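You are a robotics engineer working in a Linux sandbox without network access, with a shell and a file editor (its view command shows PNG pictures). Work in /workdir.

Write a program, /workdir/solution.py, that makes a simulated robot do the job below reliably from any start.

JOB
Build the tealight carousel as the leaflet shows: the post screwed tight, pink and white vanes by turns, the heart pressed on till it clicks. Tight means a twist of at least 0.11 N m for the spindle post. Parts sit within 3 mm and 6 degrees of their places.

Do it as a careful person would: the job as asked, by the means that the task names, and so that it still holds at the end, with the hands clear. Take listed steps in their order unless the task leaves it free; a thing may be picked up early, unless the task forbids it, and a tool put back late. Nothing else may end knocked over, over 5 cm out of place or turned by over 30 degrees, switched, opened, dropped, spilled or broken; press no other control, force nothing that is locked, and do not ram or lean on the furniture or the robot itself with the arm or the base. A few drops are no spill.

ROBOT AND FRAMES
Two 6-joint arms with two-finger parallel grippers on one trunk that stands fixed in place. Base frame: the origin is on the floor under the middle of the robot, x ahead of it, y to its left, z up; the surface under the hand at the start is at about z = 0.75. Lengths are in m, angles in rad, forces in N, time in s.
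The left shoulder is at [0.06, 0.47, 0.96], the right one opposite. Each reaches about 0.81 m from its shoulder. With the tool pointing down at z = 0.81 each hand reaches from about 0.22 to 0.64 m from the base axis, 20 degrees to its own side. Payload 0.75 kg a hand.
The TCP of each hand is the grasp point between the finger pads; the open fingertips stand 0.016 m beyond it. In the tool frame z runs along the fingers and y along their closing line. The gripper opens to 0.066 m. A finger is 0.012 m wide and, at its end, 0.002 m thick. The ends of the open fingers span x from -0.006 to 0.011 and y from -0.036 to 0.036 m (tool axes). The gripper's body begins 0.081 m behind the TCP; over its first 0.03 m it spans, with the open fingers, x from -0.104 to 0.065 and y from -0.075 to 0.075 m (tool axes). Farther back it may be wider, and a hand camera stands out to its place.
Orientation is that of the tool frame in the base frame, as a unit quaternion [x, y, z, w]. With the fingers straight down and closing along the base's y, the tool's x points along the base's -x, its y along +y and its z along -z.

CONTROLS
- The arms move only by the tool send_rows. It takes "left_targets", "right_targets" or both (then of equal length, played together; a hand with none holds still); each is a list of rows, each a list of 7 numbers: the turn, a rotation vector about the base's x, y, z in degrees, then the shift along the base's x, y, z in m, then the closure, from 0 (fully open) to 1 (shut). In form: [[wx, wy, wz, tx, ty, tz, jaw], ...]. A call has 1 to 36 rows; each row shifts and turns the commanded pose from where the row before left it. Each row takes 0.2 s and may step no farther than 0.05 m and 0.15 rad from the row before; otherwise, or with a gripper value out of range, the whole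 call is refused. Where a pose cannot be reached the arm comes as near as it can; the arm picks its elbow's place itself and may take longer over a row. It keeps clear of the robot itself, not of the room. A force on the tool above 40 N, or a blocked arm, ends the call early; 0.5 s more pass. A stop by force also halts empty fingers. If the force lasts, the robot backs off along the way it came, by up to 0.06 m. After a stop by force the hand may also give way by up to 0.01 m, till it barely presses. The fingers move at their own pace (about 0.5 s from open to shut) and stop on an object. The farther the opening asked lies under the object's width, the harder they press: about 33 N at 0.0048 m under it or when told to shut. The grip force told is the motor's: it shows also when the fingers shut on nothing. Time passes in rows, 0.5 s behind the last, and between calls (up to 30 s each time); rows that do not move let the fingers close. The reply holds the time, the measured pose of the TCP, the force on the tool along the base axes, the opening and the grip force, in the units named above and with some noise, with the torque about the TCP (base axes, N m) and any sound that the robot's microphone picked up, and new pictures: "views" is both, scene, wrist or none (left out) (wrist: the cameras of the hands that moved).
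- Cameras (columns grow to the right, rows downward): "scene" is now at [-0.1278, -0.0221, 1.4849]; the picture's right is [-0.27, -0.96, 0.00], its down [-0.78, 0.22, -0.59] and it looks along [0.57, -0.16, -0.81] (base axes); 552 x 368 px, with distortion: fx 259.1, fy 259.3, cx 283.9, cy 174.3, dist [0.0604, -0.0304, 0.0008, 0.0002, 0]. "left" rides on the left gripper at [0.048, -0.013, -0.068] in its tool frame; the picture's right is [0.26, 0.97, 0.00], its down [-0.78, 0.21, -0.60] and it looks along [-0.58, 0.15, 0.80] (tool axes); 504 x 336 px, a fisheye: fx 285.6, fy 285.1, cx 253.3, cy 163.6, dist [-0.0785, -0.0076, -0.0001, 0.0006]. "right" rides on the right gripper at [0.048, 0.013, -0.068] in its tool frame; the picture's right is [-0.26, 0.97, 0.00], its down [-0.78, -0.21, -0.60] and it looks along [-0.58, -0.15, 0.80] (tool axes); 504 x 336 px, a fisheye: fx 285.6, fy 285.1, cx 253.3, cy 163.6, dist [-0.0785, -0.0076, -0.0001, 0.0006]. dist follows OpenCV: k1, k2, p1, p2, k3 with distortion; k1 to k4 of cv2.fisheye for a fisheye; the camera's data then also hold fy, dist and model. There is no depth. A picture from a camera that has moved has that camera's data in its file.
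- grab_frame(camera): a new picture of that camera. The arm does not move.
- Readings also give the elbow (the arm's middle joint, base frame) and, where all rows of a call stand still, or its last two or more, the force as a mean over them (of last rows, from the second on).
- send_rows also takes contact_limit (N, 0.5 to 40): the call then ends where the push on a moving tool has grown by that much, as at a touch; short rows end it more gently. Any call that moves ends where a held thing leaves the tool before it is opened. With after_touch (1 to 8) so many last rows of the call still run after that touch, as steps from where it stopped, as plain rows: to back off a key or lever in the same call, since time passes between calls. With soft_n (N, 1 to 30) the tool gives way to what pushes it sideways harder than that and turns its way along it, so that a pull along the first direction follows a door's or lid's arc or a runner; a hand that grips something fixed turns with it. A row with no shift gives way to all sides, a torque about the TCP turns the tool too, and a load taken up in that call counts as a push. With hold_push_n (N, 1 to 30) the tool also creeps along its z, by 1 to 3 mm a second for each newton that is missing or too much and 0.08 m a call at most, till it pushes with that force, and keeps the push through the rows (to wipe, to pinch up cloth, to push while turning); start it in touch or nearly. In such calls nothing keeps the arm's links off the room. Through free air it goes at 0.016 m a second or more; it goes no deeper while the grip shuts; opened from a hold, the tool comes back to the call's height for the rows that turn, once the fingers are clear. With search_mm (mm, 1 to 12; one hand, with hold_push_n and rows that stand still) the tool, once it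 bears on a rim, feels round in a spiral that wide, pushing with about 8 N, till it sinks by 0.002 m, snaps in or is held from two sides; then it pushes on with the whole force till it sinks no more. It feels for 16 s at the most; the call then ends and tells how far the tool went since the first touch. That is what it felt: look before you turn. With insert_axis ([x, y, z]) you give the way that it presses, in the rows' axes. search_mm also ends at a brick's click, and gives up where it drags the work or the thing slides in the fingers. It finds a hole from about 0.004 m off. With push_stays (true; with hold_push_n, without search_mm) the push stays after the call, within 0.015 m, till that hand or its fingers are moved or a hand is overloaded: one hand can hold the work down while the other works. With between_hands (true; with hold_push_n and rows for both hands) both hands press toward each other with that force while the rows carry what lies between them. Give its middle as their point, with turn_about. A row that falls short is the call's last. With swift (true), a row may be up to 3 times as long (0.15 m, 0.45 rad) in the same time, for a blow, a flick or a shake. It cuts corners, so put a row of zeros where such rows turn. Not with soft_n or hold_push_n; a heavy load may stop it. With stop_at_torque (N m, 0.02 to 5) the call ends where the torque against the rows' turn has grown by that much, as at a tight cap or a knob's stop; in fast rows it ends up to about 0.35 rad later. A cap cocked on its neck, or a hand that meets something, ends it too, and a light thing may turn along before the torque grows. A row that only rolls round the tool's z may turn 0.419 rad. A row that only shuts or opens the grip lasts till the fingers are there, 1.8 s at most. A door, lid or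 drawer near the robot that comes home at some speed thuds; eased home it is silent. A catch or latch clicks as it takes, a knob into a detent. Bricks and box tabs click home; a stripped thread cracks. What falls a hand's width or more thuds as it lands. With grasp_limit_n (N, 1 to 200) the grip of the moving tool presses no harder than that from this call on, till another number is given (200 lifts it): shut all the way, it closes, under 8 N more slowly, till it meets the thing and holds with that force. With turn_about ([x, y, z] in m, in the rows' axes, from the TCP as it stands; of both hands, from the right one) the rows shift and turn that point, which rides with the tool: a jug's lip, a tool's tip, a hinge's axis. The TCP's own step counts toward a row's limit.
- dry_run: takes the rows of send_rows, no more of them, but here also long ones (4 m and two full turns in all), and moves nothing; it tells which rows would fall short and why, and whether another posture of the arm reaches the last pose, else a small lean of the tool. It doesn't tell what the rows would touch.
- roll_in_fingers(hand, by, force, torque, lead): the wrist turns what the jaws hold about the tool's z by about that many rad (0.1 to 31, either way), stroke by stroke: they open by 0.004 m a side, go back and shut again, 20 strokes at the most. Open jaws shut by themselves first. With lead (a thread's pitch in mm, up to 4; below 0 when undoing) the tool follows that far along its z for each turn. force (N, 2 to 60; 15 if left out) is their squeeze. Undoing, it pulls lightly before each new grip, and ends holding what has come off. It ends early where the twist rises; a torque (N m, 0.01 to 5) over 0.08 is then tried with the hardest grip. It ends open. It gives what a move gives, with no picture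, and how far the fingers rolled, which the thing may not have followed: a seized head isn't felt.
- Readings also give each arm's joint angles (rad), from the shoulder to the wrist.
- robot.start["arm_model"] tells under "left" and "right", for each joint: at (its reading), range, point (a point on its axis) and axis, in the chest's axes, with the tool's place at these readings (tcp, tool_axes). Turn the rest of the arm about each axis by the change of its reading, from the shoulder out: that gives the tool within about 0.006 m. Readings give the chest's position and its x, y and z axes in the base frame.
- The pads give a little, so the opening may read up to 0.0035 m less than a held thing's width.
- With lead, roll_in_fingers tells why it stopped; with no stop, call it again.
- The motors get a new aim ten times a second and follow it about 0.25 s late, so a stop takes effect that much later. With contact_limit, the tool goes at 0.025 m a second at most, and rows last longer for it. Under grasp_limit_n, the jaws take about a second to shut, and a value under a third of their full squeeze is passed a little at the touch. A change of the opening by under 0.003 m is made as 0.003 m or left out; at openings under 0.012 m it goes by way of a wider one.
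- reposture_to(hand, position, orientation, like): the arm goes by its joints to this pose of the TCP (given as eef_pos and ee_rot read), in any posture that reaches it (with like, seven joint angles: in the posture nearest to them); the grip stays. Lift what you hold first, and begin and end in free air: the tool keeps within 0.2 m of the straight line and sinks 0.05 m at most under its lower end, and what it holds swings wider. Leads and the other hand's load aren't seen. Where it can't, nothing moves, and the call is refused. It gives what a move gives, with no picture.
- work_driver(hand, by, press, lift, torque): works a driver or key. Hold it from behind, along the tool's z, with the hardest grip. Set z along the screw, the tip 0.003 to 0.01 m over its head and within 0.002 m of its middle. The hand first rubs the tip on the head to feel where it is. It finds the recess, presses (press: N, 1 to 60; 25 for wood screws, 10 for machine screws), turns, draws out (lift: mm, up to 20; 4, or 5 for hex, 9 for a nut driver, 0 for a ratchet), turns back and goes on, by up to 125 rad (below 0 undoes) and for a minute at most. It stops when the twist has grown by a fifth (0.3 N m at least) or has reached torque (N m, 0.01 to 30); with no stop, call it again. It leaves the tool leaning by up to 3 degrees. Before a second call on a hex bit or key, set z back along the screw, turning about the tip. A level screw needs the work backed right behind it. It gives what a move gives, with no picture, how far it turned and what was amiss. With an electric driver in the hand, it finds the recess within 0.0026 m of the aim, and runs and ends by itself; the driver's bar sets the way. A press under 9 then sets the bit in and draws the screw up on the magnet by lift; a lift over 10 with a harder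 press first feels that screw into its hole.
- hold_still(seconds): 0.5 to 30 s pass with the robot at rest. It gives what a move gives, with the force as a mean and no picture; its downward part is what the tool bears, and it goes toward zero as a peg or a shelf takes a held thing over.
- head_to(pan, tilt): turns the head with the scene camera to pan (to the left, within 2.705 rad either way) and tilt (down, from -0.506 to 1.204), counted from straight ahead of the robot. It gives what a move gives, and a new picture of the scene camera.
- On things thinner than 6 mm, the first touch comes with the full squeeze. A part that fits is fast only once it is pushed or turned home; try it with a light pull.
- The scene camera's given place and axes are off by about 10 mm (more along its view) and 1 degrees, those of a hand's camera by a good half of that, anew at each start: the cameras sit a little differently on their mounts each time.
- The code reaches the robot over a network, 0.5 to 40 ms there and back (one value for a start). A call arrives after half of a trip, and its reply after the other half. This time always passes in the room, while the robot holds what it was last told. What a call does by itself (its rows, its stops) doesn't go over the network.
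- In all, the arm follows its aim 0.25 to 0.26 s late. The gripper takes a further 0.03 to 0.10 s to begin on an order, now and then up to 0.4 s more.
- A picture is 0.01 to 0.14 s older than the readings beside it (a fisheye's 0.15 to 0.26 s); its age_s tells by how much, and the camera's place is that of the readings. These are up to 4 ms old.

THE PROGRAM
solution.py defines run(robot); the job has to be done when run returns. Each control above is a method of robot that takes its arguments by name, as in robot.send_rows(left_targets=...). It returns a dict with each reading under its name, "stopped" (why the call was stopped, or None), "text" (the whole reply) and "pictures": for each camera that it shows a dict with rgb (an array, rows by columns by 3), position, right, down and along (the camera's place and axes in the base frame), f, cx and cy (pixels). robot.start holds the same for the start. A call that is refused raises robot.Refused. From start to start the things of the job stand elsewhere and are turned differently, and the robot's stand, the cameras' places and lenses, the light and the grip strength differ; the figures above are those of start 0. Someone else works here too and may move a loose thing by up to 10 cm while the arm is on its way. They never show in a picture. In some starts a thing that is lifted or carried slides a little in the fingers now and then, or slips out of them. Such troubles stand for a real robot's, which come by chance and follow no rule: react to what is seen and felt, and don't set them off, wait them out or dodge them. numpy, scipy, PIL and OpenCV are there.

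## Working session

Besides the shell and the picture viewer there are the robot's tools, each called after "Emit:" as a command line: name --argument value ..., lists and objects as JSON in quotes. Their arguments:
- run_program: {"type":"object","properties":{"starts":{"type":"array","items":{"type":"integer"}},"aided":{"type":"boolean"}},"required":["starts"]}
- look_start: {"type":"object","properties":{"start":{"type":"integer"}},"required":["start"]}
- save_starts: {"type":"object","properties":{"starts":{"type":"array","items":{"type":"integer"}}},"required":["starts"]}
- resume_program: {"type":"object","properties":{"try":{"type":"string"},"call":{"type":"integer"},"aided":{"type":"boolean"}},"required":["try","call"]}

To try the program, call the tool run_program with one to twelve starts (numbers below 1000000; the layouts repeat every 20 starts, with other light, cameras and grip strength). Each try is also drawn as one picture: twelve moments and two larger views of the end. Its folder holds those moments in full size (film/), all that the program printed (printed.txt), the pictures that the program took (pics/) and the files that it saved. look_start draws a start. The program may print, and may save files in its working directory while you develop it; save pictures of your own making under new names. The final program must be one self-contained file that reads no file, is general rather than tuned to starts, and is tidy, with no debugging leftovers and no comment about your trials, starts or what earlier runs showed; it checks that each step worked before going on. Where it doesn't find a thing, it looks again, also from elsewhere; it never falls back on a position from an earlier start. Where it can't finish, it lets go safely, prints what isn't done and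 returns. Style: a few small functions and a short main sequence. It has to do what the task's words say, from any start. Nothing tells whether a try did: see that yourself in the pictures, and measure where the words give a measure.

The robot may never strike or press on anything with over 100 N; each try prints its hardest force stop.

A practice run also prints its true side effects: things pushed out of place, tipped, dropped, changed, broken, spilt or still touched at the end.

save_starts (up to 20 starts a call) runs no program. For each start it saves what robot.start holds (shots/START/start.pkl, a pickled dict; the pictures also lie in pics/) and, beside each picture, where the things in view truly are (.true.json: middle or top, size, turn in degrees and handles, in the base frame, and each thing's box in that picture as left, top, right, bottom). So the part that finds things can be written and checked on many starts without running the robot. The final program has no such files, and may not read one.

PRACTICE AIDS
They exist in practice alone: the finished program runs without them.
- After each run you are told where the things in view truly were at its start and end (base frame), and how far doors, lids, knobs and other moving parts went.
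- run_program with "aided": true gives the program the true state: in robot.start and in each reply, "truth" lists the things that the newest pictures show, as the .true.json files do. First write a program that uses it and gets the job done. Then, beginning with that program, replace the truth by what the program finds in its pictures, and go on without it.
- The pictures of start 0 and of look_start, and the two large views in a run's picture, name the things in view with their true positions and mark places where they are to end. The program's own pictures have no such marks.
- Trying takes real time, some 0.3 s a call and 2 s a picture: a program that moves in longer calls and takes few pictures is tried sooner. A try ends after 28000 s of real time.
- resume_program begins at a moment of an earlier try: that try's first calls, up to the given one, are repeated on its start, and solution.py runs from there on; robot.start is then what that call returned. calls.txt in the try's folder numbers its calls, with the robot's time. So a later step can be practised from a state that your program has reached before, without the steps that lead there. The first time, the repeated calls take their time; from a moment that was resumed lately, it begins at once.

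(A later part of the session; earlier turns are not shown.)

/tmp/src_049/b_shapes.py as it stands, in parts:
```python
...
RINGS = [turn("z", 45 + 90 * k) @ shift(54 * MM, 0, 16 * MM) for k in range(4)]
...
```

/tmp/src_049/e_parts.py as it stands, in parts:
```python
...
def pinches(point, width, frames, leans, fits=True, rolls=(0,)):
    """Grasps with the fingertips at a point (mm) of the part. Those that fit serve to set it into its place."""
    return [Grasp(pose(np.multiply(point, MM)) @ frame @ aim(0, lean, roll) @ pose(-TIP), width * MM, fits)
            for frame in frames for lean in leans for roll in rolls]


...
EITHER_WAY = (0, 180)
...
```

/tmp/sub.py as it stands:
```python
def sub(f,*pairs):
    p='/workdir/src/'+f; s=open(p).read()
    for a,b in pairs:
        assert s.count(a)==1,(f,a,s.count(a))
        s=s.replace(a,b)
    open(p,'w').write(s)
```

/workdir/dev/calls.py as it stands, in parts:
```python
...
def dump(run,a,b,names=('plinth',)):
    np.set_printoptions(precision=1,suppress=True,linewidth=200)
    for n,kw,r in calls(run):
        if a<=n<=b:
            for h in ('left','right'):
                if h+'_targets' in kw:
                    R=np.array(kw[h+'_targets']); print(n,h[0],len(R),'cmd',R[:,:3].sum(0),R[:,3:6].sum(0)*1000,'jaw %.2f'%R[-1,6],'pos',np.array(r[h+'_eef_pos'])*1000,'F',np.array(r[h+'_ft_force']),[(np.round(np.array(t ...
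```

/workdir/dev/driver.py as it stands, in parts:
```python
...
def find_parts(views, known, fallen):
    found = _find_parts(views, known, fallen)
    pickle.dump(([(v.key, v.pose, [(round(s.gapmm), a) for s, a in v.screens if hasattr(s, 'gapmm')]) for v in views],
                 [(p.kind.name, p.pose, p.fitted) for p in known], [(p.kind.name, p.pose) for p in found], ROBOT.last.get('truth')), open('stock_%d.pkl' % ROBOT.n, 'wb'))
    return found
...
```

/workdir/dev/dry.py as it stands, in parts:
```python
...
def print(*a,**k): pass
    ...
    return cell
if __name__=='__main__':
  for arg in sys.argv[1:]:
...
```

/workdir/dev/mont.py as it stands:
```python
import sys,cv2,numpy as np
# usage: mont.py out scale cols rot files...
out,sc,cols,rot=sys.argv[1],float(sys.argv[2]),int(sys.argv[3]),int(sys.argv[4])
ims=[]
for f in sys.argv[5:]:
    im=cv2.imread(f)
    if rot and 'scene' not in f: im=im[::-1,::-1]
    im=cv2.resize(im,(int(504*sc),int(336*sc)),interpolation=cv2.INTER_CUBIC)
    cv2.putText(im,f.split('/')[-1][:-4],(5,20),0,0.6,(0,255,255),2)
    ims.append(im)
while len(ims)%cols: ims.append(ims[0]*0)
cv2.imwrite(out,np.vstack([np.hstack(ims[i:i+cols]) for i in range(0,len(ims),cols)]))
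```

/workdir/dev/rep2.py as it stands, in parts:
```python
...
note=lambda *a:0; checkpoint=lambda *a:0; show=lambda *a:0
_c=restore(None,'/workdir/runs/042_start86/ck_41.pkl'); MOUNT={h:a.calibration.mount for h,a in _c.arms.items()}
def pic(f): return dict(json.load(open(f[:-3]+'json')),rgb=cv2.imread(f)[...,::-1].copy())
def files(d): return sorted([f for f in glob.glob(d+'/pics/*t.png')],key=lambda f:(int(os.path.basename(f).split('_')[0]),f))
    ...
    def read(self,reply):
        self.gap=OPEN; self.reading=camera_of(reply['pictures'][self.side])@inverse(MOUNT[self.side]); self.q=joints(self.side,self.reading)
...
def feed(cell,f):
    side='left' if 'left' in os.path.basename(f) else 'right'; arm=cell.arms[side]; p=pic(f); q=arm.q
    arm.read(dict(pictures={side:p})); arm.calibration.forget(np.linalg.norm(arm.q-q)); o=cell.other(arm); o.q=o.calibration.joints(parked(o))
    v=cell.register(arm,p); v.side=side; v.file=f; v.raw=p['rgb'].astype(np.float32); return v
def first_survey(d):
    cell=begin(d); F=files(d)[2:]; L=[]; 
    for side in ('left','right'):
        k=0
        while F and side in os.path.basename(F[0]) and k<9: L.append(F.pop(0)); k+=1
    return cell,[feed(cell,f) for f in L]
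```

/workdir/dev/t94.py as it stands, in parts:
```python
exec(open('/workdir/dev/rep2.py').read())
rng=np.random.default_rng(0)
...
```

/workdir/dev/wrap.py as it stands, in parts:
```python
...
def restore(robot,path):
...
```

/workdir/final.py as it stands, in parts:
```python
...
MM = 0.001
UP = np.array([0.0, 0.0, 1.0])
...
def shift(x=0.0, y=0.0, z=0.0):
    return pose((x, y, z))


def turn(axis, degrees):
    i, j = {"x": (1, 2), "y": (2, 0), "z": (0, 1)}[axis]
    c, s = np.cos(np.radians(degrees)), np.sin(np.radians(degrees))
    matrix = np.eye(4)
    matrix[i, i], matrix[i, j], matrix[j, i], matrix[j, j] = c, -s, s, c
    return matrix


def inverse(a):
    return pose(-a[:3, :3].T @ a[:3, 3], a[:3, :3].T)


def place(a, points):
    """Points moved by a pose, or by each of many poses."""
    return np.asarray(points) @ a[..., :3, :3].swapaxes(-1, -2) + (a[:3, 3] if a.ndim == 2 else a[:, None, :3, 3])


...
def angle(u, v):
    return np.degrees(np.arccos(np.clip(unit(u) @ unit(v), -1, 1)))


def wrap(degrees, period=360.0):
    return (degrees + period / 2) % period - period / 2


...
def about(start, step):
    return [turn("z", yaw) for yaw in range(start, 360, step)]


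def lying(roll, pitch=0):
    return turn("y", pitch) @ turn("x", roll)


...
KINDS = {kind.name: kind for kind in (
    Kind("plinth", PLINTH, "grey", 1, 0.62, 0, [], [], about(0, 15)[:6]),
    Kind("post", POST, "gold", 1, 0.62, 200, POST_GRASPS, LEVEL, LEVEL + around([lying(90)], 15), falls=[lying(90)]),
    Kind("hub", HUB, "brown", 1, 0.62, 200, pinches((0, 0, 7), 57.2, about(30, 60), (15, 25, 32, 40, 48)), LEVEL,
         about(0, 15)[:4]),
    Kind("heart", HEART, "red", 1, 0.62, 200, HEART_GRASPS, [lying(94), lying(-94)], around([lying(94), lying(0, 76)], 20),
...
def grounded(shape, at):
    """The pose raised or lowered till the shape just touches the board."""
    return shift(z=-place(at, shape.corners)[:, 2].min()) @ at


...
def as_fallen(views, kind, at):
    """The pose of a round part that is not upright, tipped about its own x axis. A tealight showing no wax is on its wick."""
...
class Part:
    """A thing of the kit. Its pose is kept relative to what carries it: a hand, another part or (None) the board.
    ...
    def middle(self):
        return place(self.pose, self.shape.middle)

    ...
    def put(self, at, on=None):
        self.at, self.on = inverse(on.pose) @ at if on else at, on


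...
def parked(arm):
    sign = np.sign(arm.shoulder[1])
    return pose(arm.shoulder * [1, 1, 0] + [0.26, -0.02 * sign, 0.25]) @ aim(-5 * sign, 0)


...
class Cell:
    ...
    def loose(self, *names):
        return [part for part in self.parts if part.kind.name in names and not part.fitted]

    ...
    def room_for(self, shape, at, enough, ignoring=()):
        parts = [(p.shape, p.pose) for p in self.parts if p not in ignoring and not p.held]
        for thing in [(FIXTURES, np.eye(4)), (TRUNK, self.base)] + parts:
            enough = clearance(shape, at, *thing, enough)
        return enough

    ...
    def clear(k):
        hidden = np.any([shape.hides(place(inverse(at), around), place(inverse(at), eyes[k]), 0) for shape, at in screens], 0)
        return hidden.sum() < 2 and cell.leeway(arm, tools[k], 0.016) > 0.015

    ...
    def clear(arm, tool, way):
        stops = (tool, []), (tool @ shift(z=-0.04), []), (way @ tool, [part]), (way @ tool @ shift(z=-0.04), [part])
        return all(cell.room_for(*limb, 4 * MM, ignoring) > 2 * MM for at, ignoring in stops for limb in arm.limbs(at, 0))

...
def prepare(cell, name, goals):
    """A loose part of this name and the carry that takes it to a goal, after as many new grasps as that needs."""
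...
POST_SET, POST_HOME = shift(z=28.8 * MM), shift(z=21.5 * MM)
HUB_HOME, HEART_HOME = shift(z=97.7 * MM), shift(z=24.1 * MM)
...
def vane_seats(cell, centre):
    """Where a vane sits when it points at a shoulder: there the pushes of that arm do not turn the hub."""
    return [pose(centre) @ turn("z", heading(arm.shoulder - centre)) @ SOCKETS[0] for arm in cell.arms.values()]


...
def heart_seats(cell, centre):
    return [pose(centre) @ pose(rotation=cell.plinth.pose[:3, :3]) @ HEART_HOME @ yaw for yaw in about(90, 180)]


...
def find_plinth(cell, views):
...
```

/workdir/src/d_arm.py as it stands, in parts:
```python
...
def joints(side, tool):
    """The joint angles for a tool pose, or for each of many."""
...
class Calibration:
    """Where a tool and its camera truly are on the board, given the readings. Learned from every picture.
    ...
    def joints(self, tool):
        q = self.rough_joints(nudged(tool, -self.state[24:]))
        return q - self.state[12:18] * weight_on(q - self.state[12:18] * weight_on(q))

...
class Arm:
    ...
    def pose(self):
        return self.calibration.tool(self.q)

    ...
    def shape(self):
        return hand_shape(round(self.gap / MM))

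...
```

```bash
cd /workdir; ls runs/049_start144/pics | tr '\n' ' ' | sed 's/[0-9]*_[a-z]*.json //g' | cut -c1-1500; echo; sed -n 150,200p runs/049_start144/calls.txt | awk '{printf "%s:%s%s ",$1,$2,($4=="send_rows"?"":"R")}'; grep -n reposture runs/049_start144/calls.txt; cat src/e_parts.py
```

```text
000_left.png 000_right.png 000_scene.png 001_scene.png 006_left.png 009_left.png 012_left.png 014_left.png 017_left.png 019_left.png 022_left.png 024_left.png 027_left.png 032_right.png 035_right.png 038_right.png 040_right.png 043_right.png 045_right.png 048_right.png 050_right.png 053_right.png 058_left.png 062_left.png 070_left.png 075_left.png 075_right.png 089_left.png 089_right.png 095_left.png 095_right.png 100_left.png 103_left.png 115_left.png 119_left.png 119_right.png 122_left.png 122_right.png 125_left.png 125_right.png 130_left.png 133_left.png 145_left.png 150_left.png 150_right.png 163_left.png 163_right.png 170_left.png 170_right.png 174_left.png 178_left.png 186_left.png 191_left.png 191_right.png 201_left.png 201_right.png 204_left.png 204_right.png 209_left.png 212_left.png 223_left.png 232_left.png 234_left.png 236_left.png 239_left.png 241_left.png 243_left.png 245_left.png 247_left.png 249_left.png 254_right.png 256_right.png 258_right.png 260_right.png 262_right.png 264_right.png 267_right.png 269_right.png 271_right.png 276_left.png 278_left.png 281_left.png 283_left.png 286_left.png 288_left.png 290_left.png 292_left.png 294_left.png 298_right.png 301_right.png 303_right.png 305_right.png 307_right.png 309_right.png 311_right.png 314_right.png 316_right.png 320_left.png 323_left.png 325_left.png 327_left.png 329_left.png 331_left.png 333_left.png 335_left.png 337_left.png 342_right.png 344_right.png 346_right.png 348_right.png 350_right.png 352_right.

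150:301.0 151:303.1 152:304.6 153:305.9 154:307.2 155:308.8 156:311.2 157:311.9 158:315.8 159:317.7 160:321.8 161:322.5 162:324.4 163:325.7 164:327.0 165:328.3 166:329.6 167:331.0 168:332.3 169:333.6 170:334.3 171:335.6 172:337.9 173:338.6 174:346.6 175:347.5 176:351.4 177:352.1 178:353.1 179:357.8 180:358.5 181:359.4 182:361.7 183:363.0 184:364.5 185:365.8 186:367.1 187:368.5 188:369.4 189:371.9 190:372.6 191:374.7 192:375.4R 193:376.1 194:376.8 195:379.1 196:381.0 197:382.1 198:384.3 199:385.0 200:387.0 70:70 162.7 s reposture_to
135:135 274.3 s reposture_to
192:192 375.4 s reposture_to


# ---------------------------------------------------------------- finding the parts

Grasp = namedtuple("Grasp", "tool width fits")
Kind = namedtuple("Kind", "name shape colour count sure force grasps rests leans rolls falls", defaults=[(0,), []])


def pinches(point, width, frames, leans, fits=True, rolls=(0,)):
    """Grasps with the fingertips at a point (mm) of the part. Those that fit serve to set it into its place."""
    return [Grasp(pose(np.multiply(point, MM)) @ frame @ aim(0, lean, roll) @ pose(-TIP), width * MM, fits)
            for frame in frames for lean in leans for roll in rolls]


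def about(start, step):
    return [turn("z", yaw) for yaw in range(start, 360, step)]


def lying(roll, pitch=0):
    return turn("y", pitch) @ turn("x", roll)


LEVEL = [np.eye(4)]
EITHER_WAY = (0, 180)
VANE_GRASPS = (pinches((3, 0, 4.5), 9.6, LEVEL, (-44, -36, -28, -20), True, EITHER_WAY)
               + pinches((3, 0, 4.5), 9.6, LEVEL, (0, 15, 30), False, EITHER_WAY)
               + pinches((17, 0, 4.5), 9.6, LEVEL, (-30, -15, 0, 15), False, EITHER_WAY)
               + pinches((17, 0, 8.1), 9.6, [lying(180)], (-15, 0, 15), False, EITHER_WAY)
               + pinches((16, 1.5, 6.3), 12.6, [lying(90)], (-30, -15, 0, 15, 30), False, EITHER_WAY)
               + pinches((24, 1.5, 6.3), 12.6, [lying(90)], (-30, -15, 0, 15, 30), False, EITHER_WAY)
               + pinches((58, -5.3, 3.6), 1.8, [lying(118)], (-25, 0, 25), False, EITHER_WAY)
               + pinches((0, 0, -5.5), 7, [lying(180) @ turn("z", 90)], (-60, -45, -30, 0, 30, 45, 60), False, EITHER_WAY))
HEART_GRASPS = [grasp for sign in (1, -1) for grasp in (
    pinches((0, 1.5 * sign, 8.5), 15.8, [turn("z", 90 * sign)], [52], True, EITHER_WAY)
    + pinches((0, 1.5 * sign, 8.5), 15.8, [turn("z", 90 * sign)], (70, 85, 100, 115, 130, 142), False, EITHER_WAY)
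    + pinches((0, 1.5 * sign, 21), 42.4, [lying(94 * sign)], (-48, -35, -20, 20, 35, 48), False, EITHER_WAY)
    + pinches((1.5 * sign, 0, 8.5), 15.8, [turn("z", 90 - 90 * sign)], (40, 52), True, EITHER_WAY)
    + pinches((1.5 * sign, 0, 8.5), 15.8, [turn("z", 90 - 90 * sign)], (75, 95, 115), False, EITHER_WAY))]
POST_GRASPS = (pinches((0, 0, 82), 24.2, about(0, 15), (32, 38, 45)) + pinches((0, 0, 82), 24.2, about(0, 15), [58], False)
               + pinches((0, -2, 84), 24.2, about(240, 15)[:5], (45, 52, 70, 90, 110), False, EITHER_WAY))
TEALIGHT_GRASPS = (pinches((0, 0, 6.5), 38, about(0, 20), (0, 12, 24, 34))
                   + pinches((0, 0, 10.5), 38, about(0, 40), (0, 12, 24), False)
                   + pinches((0, -3, 8.5), 38, about(250, 20)[:3], (70, 90, 114), False, EITHER_WAY)
                   + pinches((0, 0, 9), 38, about(0, 30), (135, 158), False, EITHER_WAY))


def around(rotations, step):
    return [yaw @ rotation for rotation in rotations for yaw in about(0, step)]


KINDS = {kind.name: kind for kind in (
    Kind("plinth", PLINTH, "grey", 1, 0.62, 0, [], [], about(0, 15)[:6]),
    Kind("post", POST, "gold", 1, 0.62, 200, POST_GRASPS, LEVEL, LEVEL + around([lying(90)], 15), falls=[lying(90)]),
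    Kind("hub", HUB, "brown", 1, 0.62, 200, pinches((0, 0, 7), 57.2, about(30, 60), (15, 25, 32, 40, 48)), LEVEL,
         about(0, 15)[:4]),
    Kind("heart", HEART, "red", 1, 0.62, 200, HEART_GRASPS, [lying(94), lying(-94)], around([lying(94), lying(0, 76)], 20),
         falls=[lying(0, 76), lying(0, -76)]),
    *[Kind(colour + " vane", VANES[colour], colour, 3, 0.75, 200, VANE_GRASPS,
           [lying(-38, 11), lying(-74, -6), lying(-100, -13), lying(170)],
           around([lying(roll) for roll in range(-165, 180, 30)], 15), (0, 12, -12)) for colour in VANES],
    Kind("tealight", TEALIGHT, "wax", 4, 0.82, 14, TEALIGHT_GRASPS, LEVEL, LEVEL, falls=[lying(56), lying(158)]))}


def grounded(shape, at):
    """The pose raised or lowered till the shape just touches the board."""
    return shift(z=-place(at, shape.corners)[:, 2].min()) @ at


def seeds(views, kind, known, raised):
    """The small spots that have the part's colour in most pictures: on and round the board or, raised, on what is built."""
    plinth, top = known[0].middle, max(place(part.pose, part.shape.corners)[:, 2].max() for part in known)
    if raised:
        grid = plinth[:2] + np.mgrid[-112:113:4, -112:113:4].transpose(1, 2, 0) * MM
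        heights = np.arange(26 * MM, top + 25 * MM, 8 * MM)
    else:
        grid = np.mgrid[-260:191:4, -480:481:4].transpose(1, 2, 0) * MM
        heights = np.array((60, 12) if kind.name == "post" else (3, 14, 26)) * MM
    merits, found = [], []
    for height in heights:
        evidence = np.array([view.evidence(kind.colour, np.dstack([grid, np.full(grid.shape[:2], height)])) for view in views])
        agreement = cv2.GaussianBlur(evidence.sum(0) / (np.abs(evidence).sum(0) + 1), (0, 0), 1.0)
        merits.append(np.minimum(cv2.morphologyEx(agreement, cv2.MORPH_TOPHAT, np.ones((14, 14))), agreement + 0.7))
    merit = np.max(merits, 0)
    merit[(np.linalg.norm(grid - plinth[:2], axis=2) < 92 * MM) & (kind.colour in ("white", "wax", "gold") and not raised)] = 0
    while len(found) < 20 and merit.max() > 0.3:
        peak = np.argmax(merit)
        blobs = cv2.connectedComponents((merit > 0.55 * merit.max()).astype(np.uint8))[1]
        away = np.linalg.norm(grid - grid.reshape(-1, 2)[peak], axis=2)
        blob = (blobs == blobs.flat[peak]) & (away < 1.6 * kind.shape.radius)
        found.append(np.r_[grid[blob].mean(0), raised * heights[np.array(merits)[:, blob].sum(1).argmax()]])
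        merit[np.minimum(away, np.linalg.norm(grid - found[-1][:2], axis=2)) < 25 * MM] = 0
    return found


def wax_shows(views, at):
    """Whether the face of a tealight is rosy or has the dark wick in its middle."""
    face = place(at, np.c_[np.mgrid[-9:10, -9:10].reshape(2, -1).T, np.full(361, 16)] * MM)
    seen = np.array([sample(view.rgb, view.project(face)[None])[0] for view in views
                     if angle(view.pose[:3, 3] - at[:3, 3], at[:3, 2]) < 55])
    return not len(seen) or np.median(seen @ [1, -1, 0]) > 15 or np.any(seen.sum(2).min(1) < 0.88 * np.median(seen.sum(2), 1))


def as_fallen(views, kind, at):
    """The pose of a round part that is not upright, tipped about its own x axis. A tealight showing no wax is on its wick."""
    if kind.name not in ("post", "tealight") or at[2, 2] > 0.98:
        return at
    if kind.name == "tealight" and at[2, 2] > 0.85 and at[2, 3] > 2 * MM and not wax_shows(views, at):
        at = at @ shift(z=16 * MM) @ turn("x", 180)
    return pose(at[:3, 3]) @ turn("z", heading(at[:3, 2]) + 90) @ lying(angle(at[:3, 2], UP))


def weigh(views, kind, guess):
    """The fit from this guess and its merit."""
    found = fit(views, kind.shape, guess, spread(4, 10), (10, 7, 5, 3, 2), [(BOARD, np.eye(4))])
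    sunk = ramp(-clearance(kind.shape, found.pose, ROOM, np.eye(4), 0), 0, 4 * MM)
    merit = (1 - 0.7 * sunk) * found.support ** 3 * coverage(views, kind.shape, found.pose[None])[0] / max(len(views), 1)
    return merit, kind, found._replace(pose=as_fallen(views, kind, found.pose))


def best_views(views, spot):
    views = [view for view in views if view.shows(np.array([spot + 15 * MM * UP]))[0]]
    return sorted(views, key=lambda view: np.linalg.norm((view.pose[:3, 3] - spot)[:2]))[:5]


def in_rings(views, plinth):
    """The fits of the tealights that may have fallen into the rings, with their merits."""
    fits = [fit(best_views(views, at[:3, 3]), WAX, at, spread(1.5, 6), (5, 3, 2)) for at in plinth.pose @ np.array(RINGS)]
    kind = KINDS["tealight"]._replace(sure=0.35)
    return [(found.support, kind, found) for found in fits if found.pose[2, 3] > 13 * MM and found.pose[2, 2] > 0.94]


def examine(views, kind, spot):
    """The poses in which a part of this kind best explains what the pictures show round a spot."""
    views = best_views(views, spot)
    middle = np.concatenate([spots for colour, spots, _ in kind.shape.skin if colour == kind.colour]).mean(0)
    poses = [pose(spot - place(at, middle)) @ at for at in kind.leans]
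    poses = np.array([at if spot[2] else grounded(kind.shape, at) for at in poses])
    scores, options = coverage(views, kind.shape, poses), []
    for attempt in range(8):
        if views and np.isfinite(scores.max()) and (attempt < 2 or 0.22 < max(option[2].support for option in options) < 0.8):
            guess = poses[np.argmax(scores)]
            scores[np.einsum("ijk,jk->i", poses[:, :3, :3], guess[:3, :3]) > 2.2] = -np.inf
            at = search(lambda trials: coverage(views, kind.shape, trials @ pose(-middle)),
                        guess @ pose(middle), spread(7, 12), 6, 80)
            options.append(weigh(views, kind, at @ pose(-middle)))
            if "vane" in kind.name and options[-1][2].support > 0.45:
                options.append(weigh(views, kind, options[-1][2].pose @ shift(z=12.8 * MM) @ turn("x", 180)))
    return options


class Part:
    """A thing of the kit. Its pose is kept relative to what carries it: a hand, another part or (None) the board.

    Once it has entered its place it is not lifted again; begun then tells how to take hold of it and where it is to go.
    """

    def __init__(self, kind, at):
        self.kind, self.shape, self.at = kind, kind.shape, at
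        self.on, self.grasp, self.source, self.begun, self.fitted = None, None, None, None, False

    @property
    def pose(self):
        return self.on.pose @ self.at if self.on else self.at

    @property
    def middle(self):
        return place(self.pose, self.shape.middle)

    @property
    def held(self):
        return isinstance(self.on, Arm)

    def put(self, at, on=None):
        self.at, self.on = inverse(on.pose) @ at if on else at, on


def find_parts(views, known, fallen):
    """The parts that the pictures show and that the known ones still lack: the clear ones at once, then the best of the rest.

    Where something may have fallen, they are also looked for on what is built.
    """
    def lacking(kind):
        return kind.count - sum(part.kind.name == kind.name for part in parts)

    def admit(options, slack):
        for merit, kind, found in sorted(options, key=lambda option: -option[0]):
            new = Part(KINDS[kind.name], found.pose)
            buried = np.linalg.norm((new.middle - known[0].middle)[:2]) < 75 * MM and new.middle[2] < 18 * MM
            doubled = any(np.linalg.norm(new.middle - part.middle) < 24 * MM for part in parts)
            if merit > 0 and found.support > kind.sure - slack and lacking(kind) and not buried and not doubled:
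                new.found = merit, found  # dev
                parts.append(new)

    def taken(kind, spot):
        ways = [place(p.pose, p.shape.points) - spot for p in parts if p.kind.name == kind.name]
        return any(np.linalg.norm(way * [1, 1, 0.4], axis=1).min() < 0.012 for way in ways)

    parts, unclear = list(known), []
    for raised in (False, True)[:1 + fallen]:
        for kind in filter(lacking, KINDS.values()):
            if raised and kind.shape is TEALIGHT:
                admit(in_rings(views, known[0]), 0.0)
                kind = kind._replace(shape=WAX, colour="rosy", sure=0.54)
            for spot in seeds(views, kind, known, raised):
                if lacking(kind) and not taken(kind, spot):
                    options = examine(views, kind, spot)
                    admit(options, 0.0)
                    unclear += options
    admit(unclear, 0.12)
    return parts[len(known):]
```

```bash
cd /workdir; rm -f v/*.png; P=runs/049_start144/pics; python dev/mont.py v/a.png 1.0 3 0 $P/212_left.png $P/223_left.png $P/232_left.png $P/234_left.png $P/236_left.png $P/254_right.png; ls runs/049_start144/film
```

```text
00_0s.png
01_36s.png
02_62s.png
03_136s.png
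04_191s.png
05_268s.png
06_334s.png
07_470s.png
08_655s.png
09_861s.png
10_958s.png
11_1125s.png
```

View /workdir/v/a.png

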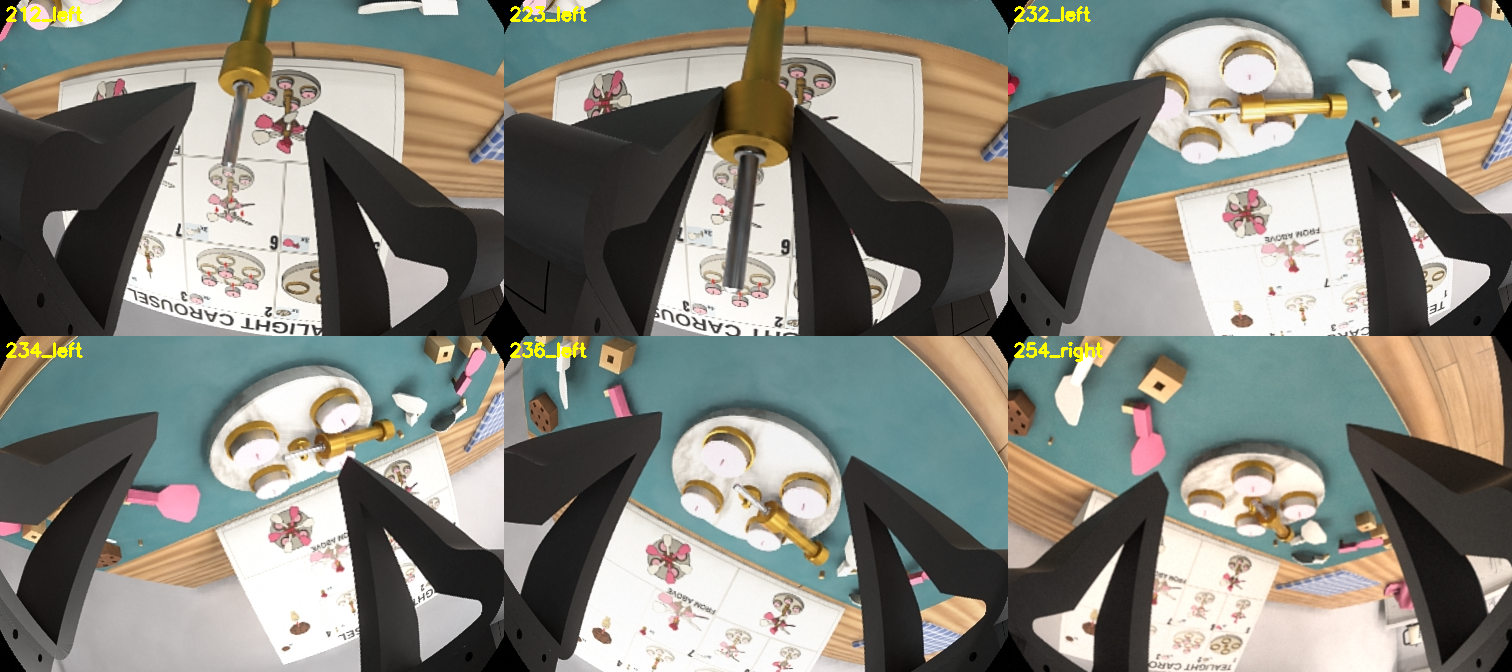

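```bash
cd /workdir; export OMP_NUM_THREADS=1; cat dev/t66.py | head -60; grep -n "^POST\b\|^POST =" -A8 src/b_shapes.py; sed -n 50,140p dev/driver.py; cat > dev/t96.py <<'E'
exec(open('/workdir/dev/rep2.py').read())
np.set_printoptions(precision=2,suppress=True,linewidth=170)
d='runs/049_start144'
cell,views=first_survey(d); cell.parts=[cell.plinth]; find_plinth(cell,views)
for r in RINGS:
    p=Part(KINDS['tealight'],r); p.on=cell.plinth; p.fitted=True; cell.parts.append(p)
F=[f for f in files(d) if 230<int(os.path.basename(f).split('_')[0])<273]
V=[feed(cell,f) for f in F]; find_plinth(cell,V)
for v in V: v.screens+=[(p.shape,p.pose) for p in cell.parts if p.fitted]
cell.parts+=find_parts(V,cell.parts,True)
for p in cell.parts[5:]: print(p.kind.name,p.middle*1000,p.pose[:3,2],round(p.found[1].support,2))
for a in cell.arms.values(): a.q=a.calibration.joints(parked(a))
class R: n=0
ROBOT=R
A={h:({k:v for k,v in a.__dict__.items() if k not in('robot','calibration','reply')},a.calibration.__dict__) for h,a in cell.arms.items()}
P=[(p.kind.name,p.at,p.on and cell.parts.index(p.on),p.fitted,None) for p in cell.parts]
pickle.dump((0,inverse(cell.base),A,P),open('d4/ck144.pkl','wb'))
E
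time python dev/t96.py
```

```text
"""offline: recovery plans for fallen parts"""
exec(open('/workdir/dev/wrap.py').read())
import sys
rng=np.random.default_rng(0); OUT=[]
def note(*a):
    if a[0]=='plan': OUT.append('%s%d'%(a[2][0].upper(),a[4]))
    if a[0]=='clear away': OUT.append('[%s]'%a[1][:2])
    if a[0]=='drag': OUT.append('drag%d'%a[-1]); raise Dragged(a[4]*MM)
class Dragged(Exception): pass
def pick(cell,part,carry): pass
def lay_down(cell,p,at):
    t=angle(at[:3,2],UP); OUT.append('>%d'%t)
    if p.kind.name=='tealight' and t<60: at=grounded(p.shape,pose(at[:3,3]))
    p.put(at)
for case in sys.argv[1:]:
    name,ck,rest,rr={'post':('post','038_start71/ck_228',lying(90),(110,330)),'up':('tealight','038_start66/ck_41',lying(158),(110,330)),'side':('tealight','038_start66/ck_41',lying(90),(110,330)),
      'edge':('heart','040_start74/ck_155',lying(0,76),(105,250)),'heart':('heart','040_start74/ck_155',lying(94),(98,112)),'vane':('pink vane','038_start70/ck_869',lying(170),(100,115)),
      'ontop':('heart','040_start74/ck_155',lying(94),(40,70))}[case]
    for k in range(14):
        cell=restore(None,'runs/%s.pkl'%ck); part=cell.loose(name)[-1]; cell.parts=[p for p in cell.parts if p is part or p.fitted or p.kind.name!=name]; OUT.clear(); t=time.time()
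        while True:
            at=turn('z',rng.uniform(0,360))@shift(rng.uniform(*rr)*MM)@grounded(part.shape,turn('z',rng.uniform(0,360))@rest@pose(-part.shape.middle))
            if case=='ontop': at=shift(z=.033)@at; part.put(at); break
            part.put(at)
            if cell.room_for(part.shape,at,MM,[part])>=0 and -.18<part.middle[0]<.14: break
        start=part.middle*1000; H=POST_HOME@HUB_HOME
        goals={'post':[POST_SET@y for y in about(0,15)],'tealight':[RINGS[k%4]@y for y in about(0,20)],'heart':heart_seats(cell,H[:3,3]),'pink vane':vane_seats(cell,H[:3,3])}[name]
        for again in range(5):
            try: prepare(cell,name,goals); break
            except Trouble: OUT.append('FAIL'); break
            except Dragged as d: at=pose(d.args[0])@part.pose; part.put(grounded(part.shape,at) if np.linalg.norm(place(at,part.shape.middle)[:2])>.095 else at)
        print(case,start[:2].round(),' '.join(OUT),'%.0fs'%(time.time()-t),flush=True)
147:POST = Shape(Piece(circle(11.8), 0, 15.3, "gold"), Piece(circle(6.7), 15.3, 76.7, "gold"),
148-             Piece(circle(12.1), 76.7, 95.4, "gold"), Piece(circle(2.8, 16), 95.4, 137, "any"))
149-HUB = Shape(Piece(circle(33, 6, 30), 0, 18, "brown"), Piece(circle(3.5, 16), 0, 18, "brown", kind="mark"),
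150-            *[Piece(box(-3.82, 3.82, -3.82, 3.82), -18, 0, "brown", at, "mark") for at in SOCKETS])
151-HEART = Shape(Piece(circle(7.9, 24), 0, 18, "gold"),
152-              *[Piece(outline, -6.2, 6.2, "red", turn("x", 90)) for outline in (
153-                  circle(7.3, 24) + [7.6, 35.1], circle(7.3, 24) + [-7.6, 35.1],
154-                  [(0, 18.3), (12.3, 29.1), (0, 35.1), (-12.3, 29.1)])])
155-CAROUSEL = Shape(Piece(circle(14, 8), 20, 160, spacing=6), Piece(circle(100, 20), 128, 157, spacing=8))
        MISSING[0] += 1
        if GROUPS and MISSING[0] > 2: raise Enough
def run(robot):
    n = int(os.getcwd().split('start')[-1])
    steps, drop = GROUPS.get(n, (None, None))
    if steps: STEPS[:] = [STEPS[k] for k in steps]
    if drop: inject(n, drop)
    try: _run(Rec(robot))
    except Enough: print('gave up')
    note('END', [(t['name'], np.round(t['centre'], 4).tolist(), t.get('yaw'), t.get('tilt')) for t in ROBOT.last.get('truth', [])])
hub [  67.27 -303.52    9.54] [0.01 0.01 1.  ] 0.85
heart [-137.52 -212.79    7.48] [-0.4   0.91 -0.08] 0.79
pink vane [-30.99 238.14  17.15] [-0.11 -0.45  0.89] 0.92
pink vane [   2.15 -147.17   12.59] [-0.61  0.75  0.26] 0.92
pink vane [-115.25 -333.23    7.71] [-0.43  0.48  0.77] 0.95
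white vane [ 84.54 252.44  12.29] [0.92 0.27 0.27] 0.82
white vane [ -34.06 -232.28   22.04] [0.03 0.01 1.  ] 0.94
white vane [ 21.82 150.01  12.11] [ 0.39 -0.88  0.27] 0.87
post [ 6.15 43.46 27.79] [-0.39 -0.91  0.11] 0.64
real	0m29.692s
user	0m28.936s
sys	0m0.812s
```

```bash
cd /workdir; nproc; export OMP_NUM_THREADS=1; grep -n "def clearance" -A22 src/b_shapes.py; grep -n "^class Shape" -A45 src/b_shapes.py | head -70; grep -n "^PLINTH\|^RINGS\|^TEALIGHT\|^STANDS" -A4 src/b_shapes.py
```

```text
2
99:def clearance(a, a_pose, b, b_pose, enough):
100-    """The gap between two shapes, up to enough; below zero where they overlap."""
101-    to_b = inverse(b_pose) @ a_pose
102-    if np.linalg.norm(place(to_b, a.middle) - b.middle) > a.radius + b.radius + enough:
103-        return enough
104-    middles, radii = place(to_b, [p.middle for p in a.bodies]), np.array([p.radius for p in a.bodies])
105-    for other in b.bodies:
106-        for k in np.flatnonzero(other.distance(middles) - radii < enough):
107-            own = a.bodies[k]
108-            enough = min(enough, other.distance(place(to_b, own.points)).min(),
109-                         own.distance(place(inverse(to_b), other.points)).min())
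110-    return enough
111-
112-
113-def vane_shape(colour):
114-    half = np.array([(26, 4), (40.3, 17), (68, 20.8), (76, 12)])
115-    return Shape(Piece(box(-3.5, 3.5, -3.5, 3.5), -13, 0, "beige"), Piece(box(-4.2, 27.7, -4.8, 4.8), 0, 12.6, colour),
116-                 Piece(np.r_[half * [1, -1], half[::-1]], -0.9, 0.9, colour, shift(z=6.4 * MM) @ turn("x", 28)))
117-
118-
119-@lru_cache(None)
120-def hand_shape(gap_mm):
121-    """The gripper in its tool frame. Only the fingers' edges are looked for."""
70:class Shape:
71-    def __init__(self, *pieces):
72-        self.pieces = pieces
73-        self.bodies = [piece for piece in pieces if piece.kind in ("solid", "wall")]
74-        self.solids = [piece for piece in pieces if piece.kind == "solid"]
75-        for name in ("points", "tangent", "first", "second", "corners"):
76-            setattr(self, name, np.concatenate([getattr(piece, name) for piece in pieces]))
77-        self.colour = np.concatenate([[piece.colour or ""] * len(piece.points) for piece in pieces])
78-        self.marks = np.concatenate([[piece.kind == "mark"] * len(piece.points) for piece in pieces])
79-        self.middle = (self.corners.min(0) + self.corners.max(0)) / 2
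80-        self.radius = np.linalg.norm(self.corners - self.middle, axis=1).max()
81-
82-    @cached_property
83-    def skin(self):
84-        return [piece.skin() for piece in self.solids if piece.colour not in (None, "any")]
85-
86-    def outline(self, eye):
87-        """The edge points that stand out against something of another colour."""
88-        first, second = (np.einsum("ij,ij->i", normal, eye - self.points) > 0 for normal in (self.first, self.second))
89-        seen = np.flatnonzero(np.where(self.marks, first, first != second) & (self.colour != ""))
90-        for solid in self.solids:
91-            alike = (self.colour[seen] == solid.colour) & ~self.marks[seen]
92-            seen = seen[~solid.crossed(self.points[seen] + (self.points[seen] - eye) * alike[:, None], eye, -0.05 * MM)]
93-        return seen
94-
95-    def hides(self, points, eye, margin):
96-        return np.any([solid.crossed(points, eye, margin) for solid in self.solids], 0)
97-
98-
99-def clearance(a, a_pose, b, b_pose, enough):
100-    """The gap between two shapes, up to enough; below zero where they overlap."""
101-    to_b = inverse(b_pose) @ a_pose
102-    if np.linalg.norm(place(to_b, a.middle) - b.middle) > a.radius + b.radius + enough:
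103-        return enough
104-    middles, radii = place(to_b, [p.middle for p in a.bodies]), np.array([p.radius for p in a.bodies])
105-    for other in b.bodies:
106-        for k in np.flatnonzero(other.distance(middles) - radii < enough):
107-            own = a.bodies[k]
108-            enough = min(enough, other.distance(place(to_b, own.points)).min(),
109-                         own.distance(place(inverse(to_b), other.points)).min())
110-    return enough
111-
112-
113-def vane_shape(colour):
114-    half = np.array([(26, 4), (40.3, 17), (68, 20.8), (76, 12)])
115-    return Shape(Piece(box(-3.5, 3.5, -3.5, 3.5), -13, 0, "beige"), Piece(box(-4.2, 27.7, -4.8, 4.8), 0, 12.6, colour),
134:RINGS = [turn("z", 45 + 90 * k) @ shift(54 * MM, 0, 16 * MM) for k in range(4)]
135-BLOCKS = [shift(-70 * MM, y * MM) for y in (-294, -232, -170, 170, 232, 294)]
136-SOCKETS = [turn("z", 60 * k) @ shift(21 * MM, 0, 18 * MM) for k in range(6)]
137:STANDS = [Piece(box(-w, w, -w, w), 0, 20, "beige", at, kind) for at in BLOCKS for w, kind in ((12.3, "solid"), (3.75, "mark"))]
138-BOARD = Shape(Piece(box(-190, 150, -380, 380), -0.02, 0, "teal", kind="wall", spacing=8), *STANDS)
139:PLINTH = Shape(Piece(circle(84, 64), 0, 15, "grey", spacing=4), Piece(circle(83, 64), 15, 16, "grey", spacing=4),
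140-               Piece(circle(11), 16, 20.3, "gold"), Piece(circle(4, 16), 20.3, 32.3, "gold"),
141-               *[Piece(circle(r), 0, 6.4, "gold", at, kind) for at in RINGS for r, kind in ((22.6, "wall"), (20, "bore"))])
142-KIT = Shape(*BOARD.pieces, *PLINTH.pieces)
143:TEALIGHT = Shape(Piece(circle(18.9, 48), 0, 15.9, spacing=4), Piece(circle(18.7, 48), 15.9, 16, "wax", spacing=2.5),
144-                 Piece(circle(0.8, 4), 16, 23))
145-WAX = Shape(Piece(circle(18.0, 64), 15.15, 15.25, "rosy"))
146-CUP = Shape(Piece(circle(18.6, 48), 0, 0.1, "grey", spacing=2.5))
147-POST = Shape(Piece(circle(11.8), 0, 15.3, "gold"), Piece(circle(6.7), 15.3, 76.7, "gold"),
```

```bash
cd /workdir; export OMP_NUM_THREADS=1; cat > dev/t97.py <<'E'
"""offline: parts dropped over the plinth (quasi-static settling), and whether the planner gets them back"""
exec(open('/workdir/dev/wrap.py').read())
import sys
OUT=[]
def note(*a):
    if a[0]=='plan': OUT.append('%s%d'%(a[2][0].upper(),a[4]))
    if a[0]=='clear away': OUT.append('[%s]'%a[1][:2])
    if a[0]=='drag': OUT.append('drag%d'%a[-1]); raise Dragged(a[4]*MM)
class Dragged(Exception): pass
def pick(cell,part,carry): pass
def lay_down(cell,p,at): OUT.append('>%d'%angle(at[:3,2],UP)); p.put(at)
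def height(P,level):
    r=np.hypot(P[...,0],P[...,1]); h=np.where(r<.084,.016,0.); h=np.where(r<.011,.0203,h); h=np.where(r<.004,.0323,h)
    for R in RINGS:
        d=np.hypot(P[...,0]-R[0,3],P[...,1]-R[1,3]); h=np.where(d<.0226,.0224,h); h=np.where(d<.019,.032,h)
    if level: h=np.where(r<.007,.1,h); h=np.where(r<.012,np.maximum(h,.037),h)
    return h
def settle(shape,com,at,rng,level):
    pts=np.r_[shape.points,shape.corners]-com; pts=pts[::max(1,len(pts)//500)]
    R=at[:3,:3]; xy=place(at,com)[:2]
    def z(R,xy):
        P=np.einsum('nij,kj->nki',R,pts); P[...,:2]+=xy[:,None]; return (height(P,level)-P[...,2]).max(1)
    h=z(R[None],xy[None])[0]
    for it in range(260):
        s=rng.choice([.3,1,2.5]); dR=Rotation.from_rotvec(rng.normal(0,np.radians(2*s),(24,3))*[1,1,.3]).as_matrix(); d=rng.normal(0,.7*s*MM,(24,2))
        hh=z(dR@R,xy+d); c=hh+0.12*np.linalg.norm(d,axis=1); k=c.argmin()
        if c[k]<h: h,R,xy=hh[k],dR[k]@R,xy+d[k]
    return pose(np.r_[xy,h],R)@pose(-com)
H=POST_HOME@HUB_HOME
CASES={'post':('post',[0,0,.054],0),'hub':('hub',[0,0,.009],1),'vane':('pink vane',[.032,0,.005],1),'heart':('heart',[0,0,.016],1)}
def scene(case,k):
    name,com,level=CASES[case]; com=np.array(com); rng=np.random.default_rng(k)
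    cell=restore(None,'d4/ck144.pkl'); part=cell.loose(name)[-1]
    if k%3:
        base=inverse(shift(*[(.54,-.015),(.49,-.065)][k%3-1],.759)); cell.base=base
        for a in cell.arms.values(): a.calibration=Calibration(a.side,base,a.calibration.mount); a.shoulder=a.calibration.root[:3,3]; a.q=a.calibration.joints(parked(a))
    cell.parts=[p for p in cell.parts if p is part or p.fitted or p.kind.name!=name]
    if level:
        post=cell.loose('post')[0]; post.put(POST_HOME,cell.plinth); post.fitted=True
    if level and case!='hub':
        hub=cell.loose('hub')[0]; hub.put(H,post); hub.fitted=True
    if k or case!='post':
        while True:
            rot=turn('z',rng.uniform(0,360))@(lying(90+rng.normal(0,8)) if case=='post' else turn('x',rng.normal(0,20)) if case=='hub' else pose(rotation=Rotation.random(random_state=rng).as_matrix()))
            at=settle(part.shape,com,turn('z',rng.uniform(0,360))@shift(rng.uniform(.01+.03*level,.115))@rot@pose(-com),rng,level)
            if case=='post': at=as_fallen([],part.kind,at)
            part.put(at)
            if part.middle[2]<.055 and cell.room_for(part.shape,at,MM,[part])>-2*MM: break
    goals={'post':[POST_SET@y for y in about(0,15)],'hub':[H@y for y in about(30,60)],'heart':heart_seats(cell,H[:3,3]),'pink vane':vane_seats(cell,H[:3,3])}[name]
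    return cell,part,name,goals
if __name__=='__main__':
  for arg in sys.argv[1:]:
    case,ks=arg.split(':'); ks=range(*map(int,ks.split('-'))) if '-' in ks else map(int,ks.split(','))
    for k in ks:
        cell,part,name,goals=scene(case,k); OUT.clear(); t=time.time(); start=part.middle*1000; ax=part.pose[:3,2]
        for again in range(3):
            try: prepare(cell,name,goals); break
            except Trouble: OUT.append('FAIL'); break
            except Dragged as d: at=pose(d.args[0])@part.pose; part.put(grounded(part.shape,at) if np.linalg.norm(place(at,part.shape.middle)[:2])>.095 else at)
        print(case,k,start.round(),ax.round(1),' '.join(OUT),'%.0fs'%(time.time()-t),flush=True)
E
(timeout 200 python dev/t97.py post:0-14 > /tmp/a.txt 2>&1 &  timeout 200 python dev/t97.py hub:0-8 heart:0-8 vane:0-8 > /tmp/b.txt 2>&1; wait); cat /tmp/a.txt /tmp/b.txt
```

```text
post 0 [ 6. 43. 28.] [-0.4 -0.9  0.1] FAIL 2s
post 1 [56. 93. 12.] [-0.8  0.6  0. ] [wh] >99 L119 >0 L67 2s
post 2 [  4. -45.  28.] [ 0.4 -0.9  0. ] R92 >0 R0 1s
post 3 [ 15. -82.  22.] [ 0.1 -1.  -0.1] R131 >90 R56 0s
post 4 [20. -5. 33.] [0.3 1.  0.1] L50 0s
post 5 [-29.   5.  31.] [0.9 0.5 0.1] FAIL 3s
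post 6 [71. 84. 25.] [ 0.4  0.9 -0.3] [wh] >99 L115 >90 L56 2s
post 7 [ 11. -24.  31.] [0.5 0.8 0.1] FAIL 2s
post 8 [-50.  95.  17.] [-0.8  0.5 -0.2] R113 >90 R59 0s
post 9 [-72. -41.  26.] [0.2 1.  0.2] L48 1s
post 10 [  4. -11.  30.] [-1.  -0.1  0. ] R58 0s
post 11 [ 93. -22.  17.] [ 0.3 -0.9 -0.2] R91 >0 R45 1s
post 12 [-1. 47. 28.] [0.3 1.  0. ] L56 0s
post 13 [  4. -27.  33.] [-0.8  0.6 -0.2] FAIL 3s
hub 0 [-43. -95.  18.] [-0.1 -0.3  1. ] L27 0s
hub 1 [68. 93.  9.] [0. 0. 1.] drag40 L8 3s
hub 2 [-55. -94.  18.] [-0.1 -0.2  1. ] R25 0s
hub 3 [57. 88. 18.] [0.2 0.2 1. ] L16 0s
hub 4 [-37. -92.  19.] [-0.1 -0.3  0.9] R28 0s
hub 5 [-79.  -1.  25.] [-0.  0.  1.] R15 0s
hub 6 [-100.   63.    9.] [-0. -0.  1.] L25 0s
hub 7 [ 10. -57.  34.] [-0.3 -0.1  0.9] R28 0s
heart 0 [ 92. -52.  12.] [0.9 0.3 0.2] FAIL 8s
heart 1 [-95.  46.  12.] [-0.8 -0.5  0.2] L23 >76 R29 1s
heart 2 [ -5. -56.  37.] [-0. -0.  1.] R62 1s
heart 3 [-91.  54.   8.] [-0.4  0.9 -0. ] [he] >94 L36 3s
heart 4 [-74.  70.  12.] [ 0.1 -1.   0.2] [he] >94 L36 4s
heart 5 [-71.  74.   8.] [-1.  -0.1 -0. ] [he] >94 L7 >94 R1 2s
heart 6 [-52.  95.   8.] [-0.6  0.8 -0. ] [he] >94 L54 >94 L36 1s
heart 7 [ 20. -23.  36.] [ 0.1 -0.7  0.7] FAIL 4s
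vane 0 [ 87. -46.  13.] [ 0.   0.1 -1. ] FAIL 11s
vane 1 [-96.  46.   7.] [ 0.2 -0.5  0.9] [pi] >39 L16 >39 L3 4s
vane 2 [-10. -72.  17.] [ 0.4 -0.6  0.7] [pi] >39 R7 4s
vane 3 [-107.   36.   18.] [ 0.4  0.4 -0.8] [pi] >170 L60 >170 L58 >99 L35 >39 L7 4s
vane 4 [-75.  79.  12.] [ 0.2 -0.8 -0.5] L62 >170 L57 >99 L37 >39 L3 2s
vane 5 [-66.  62.  23.] [-0.7  0.1  0.7] R17 >39 R7 3s
vane 6 [-55.  82.  11.] [-0.   0.4 -0.9] [pi] >170 L27 >170 L58 >99 L35 >39 L7 5s
vane 7 [ 32. -46.  31.] [ 0.5 -0.3  0.8] FAIL 12s
```

```bash
cd /workdir; export OMP_NUM_THREADS=1; python - <<'E'
exec(open('/tmp/sub.py').read())
sub('e_parts.py',('''(45, 52, 70, 90, 110), False, EITHER_WAY))
''','''(45, 52, 70, 90, 110), False, EITHER_WAY)
               + [grasp for height in (24, 38, 52, 66)
                  for grasp in pinches((0, -3.5, height), 13.6, about(255, 15)[:3], (70, 90, 110), False, EITHER_WAY)])
'''))
E
(timeout 250 python dev/t97.py post:0-30 > /tmp/a.txt 2>&1 &  timeout 250 python dev/t97.py post:30-60 > /tmp/b.txt 2>&1; wait); cat /tmp/a.txt /tmp/b.txt
```

```text
post 0 [ 6. 43. 28.] [-0.4 -0.9  0.1] FAIL 4s
post 1 [56. 93. 12.] [-0.8  0.6  0. ] [wh] >99 L119 >0 L67 3s
post 2 [  4. -45.  28.] [ 0.4 -0.9  0. ] R92 >0 R0 1s
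post 3 [ 15. -82.  22.] [ 0.1 -1.  -0.1] R131 >90 R56 0s
post 4 [20. -5. 33.] [0.3 1.  0.1] L50 0s
post 5 [-29.   5.  31.] [0.9 0.5 0.1] R214 >90 R56 1s
post 6 [71. 84. 25.] [ 0.4  0.9 -0.3] [wh] >99 L187 >90 L56 2s
post 7 [ 11. -24.  31.] [0.5 0.8 0.1] R162 >90 R160 >90 R213 >90 R56 1s
post 8 [-50.  95.  17.] [-0.8  0.5 -0.2] R203 >90 R59 0s
post 9 [-72. -41.  26.] [0.2 1.  0.2] R184 >90 R111 >90 R53 1s
post 10 [  4. -11.  30.] [-1.  -0.1  0. ] R58 1s
post 11 [ 93. -22.  17.] [ 0.3 -0.9 -0.2] R91 >0 R45 1s
post 12 [-1. 47. 28.] [0.3 1.  0. ] L56 1s
post 13 [  4. -27.  33.] [-0.8  0.6 -0.2] R203 >90 R112 >90 R56 1s
post 14 [25. 46. 39.] [-1.   0.1 -0. ] L56 0s
post 15 [ 7. 10. 33.] [ 0.9 -0.5 -0.2] FAIL 3s
post 16 [23. 37. 39.] [-0.8  0.6  0. ] L62 0s
post 17 [-40.  -3.  27.] [0.8 0.6 0.1] R143 >90 R53 1s
post 18 [-14.  18.  40.] [-0.9  0.3  0.2] L52 0s
post 19 [-16.  14.  40.] [-1.   0.2  0.2] R49 0s
post 20 [-5. 45. 28.] [-0.4  0.9  0. ] R185 >90 R59 1s
post 21 [-11.  -0.  30.] [-0.  1.  0.] [pi] >74 [pi] >99 L91 >0 R2 8s
post 22 [80. 65. 17.] [ 0.1  1.  -0.2] [wh] >99 L103 >90 L53 4s
post 23 [-4. 12. 33.] [-0.9 -0.4 -0.2] R189 >90 R59 1s
post 24 [-81. -44.  21.] [-0.6 -0.8 -0.1] R131 >90 R56 1s
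post 25 [18. 58. 28.] [0.6 0.8 0. ] [wh] >99 L103 >90 L53 5s
post 26 [81. 52. 12.] [-0.4  0.9  0. ] FAIL 8s
post 27 [91. 31. 20.] [ 0.9  0.5 -0.2] [wh] >99 L115 >90 L56 4s
post 28 [-13. -25.  30.] [-0.1  1.   0. ] R149 >90 R112 >90 R56 1s
post 29 [-56.   5.  33.] [-0.5  0.8 -0.2] R185 >90 R59 1s
post 30 [90. 34. 19.] [ 0.8  0.5 -0.2] [wh] >99 L115 >90 L56 4s
post 31 [-24. -50.  39.] [-0.3  0.9  0.4] L52 0s
post 32 [82. 11. 22.] [ 1.   0.  -0.1] R145 >90 R56 1s
post 33 [44.  0. 28.] [0.8 0.6 0. ] FAIL 3s
post 34 [19. 93. 12.] [ 1.  -0.1  0. ] [wh] >99 L148 >90 L53 6s
post 35 [127. -49.  12.] [0.9 0.3 0. ] R180 >90 R59 1s
post 36 [-118.   16.   12.] [-0.5 -0.8  0. ] L59 0s
post 37 [74. 16. 26.] [-0.9 -0.3  0.2] FAIL 7s
post 38 [21.  6. 40.] [0.4 0.9 0.2] R134 >90 R56 1s
post 39 [16. 41. 39.] [-0.8  0.7 -0. ] L62 0s
post 40 [ 7. 13. 32.] [-0.9  0.4  0.1] L56 0s
post 41 [80. 57. 12.] [ 0.5 -0.9  0. ] [wh] >99 L162 >90 L184 >90 L56 4s
post 42 [ 45. -56.  39.] [-0.7  0.6  0.4] R87 >0 R29 1s
post 43 [108.  26.  12.] [-0.7  0.7  0. ] FAIL 4s
post 44 [-97.  75.  12.] [0. 1. 0.] R184 >90 R59 0s
post 45 [ 26. -95.  12.] [0.9 0.5 0. ] R156 >90 R198 >90 R132 >90 R56 1s
post 46 [ 1. 78. 26.] [ 0.9 -0.4  0.2] [wh] >99 L184 >90 L53 3s
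post 47 [ -4. -10.  32.] [ 1.  -0.3  0.1] R132 >90 R56 1s
post 48 [-101.   -9.   12.] [-0.3 -1.   0. ] R56 0s
post 49 [-94.  57.  12.] [-0.9 -0.5  0. ] L59 0s
post 50 [-96. -28.  24.] [0.8 0.5 0.2] R212 >90 R56 1s
post 51 [11. 15. 33.] [ 0.9 -0.4 -0.2] FAIL 3s
post 52 [-82.  60.  17.] [-0.1  1.  -0.2] R150 >90 R204 >90 R112 >90 R56 2s
post 53 [-41. 102.  12.] [0.8 0.5 0. ] R150 >90 R89 >0 R66 1s
post 54 [87. 27. 21.] [ 0.9  0.4 -0.1] [wh] >99 L115 >90 L56 2s
post 55 [ 10. -84.  22.] [ 0.  -1.  -0.1] R131 >90 R56 1s
post 56 [72. -5. 26.] [-0.9  0.3  0.2] R201 >90 R59 1s
post 57 [ 23. -24.  39.] [-0.1  1.  -0. ] L59 0s
post 58 [-1. 45. 28.] [-0.3  1.   0. ] L56 0s
post 59 [-44. -19.  39.] [0.4 0.9 0. ] R160 >90 R56 1s
```

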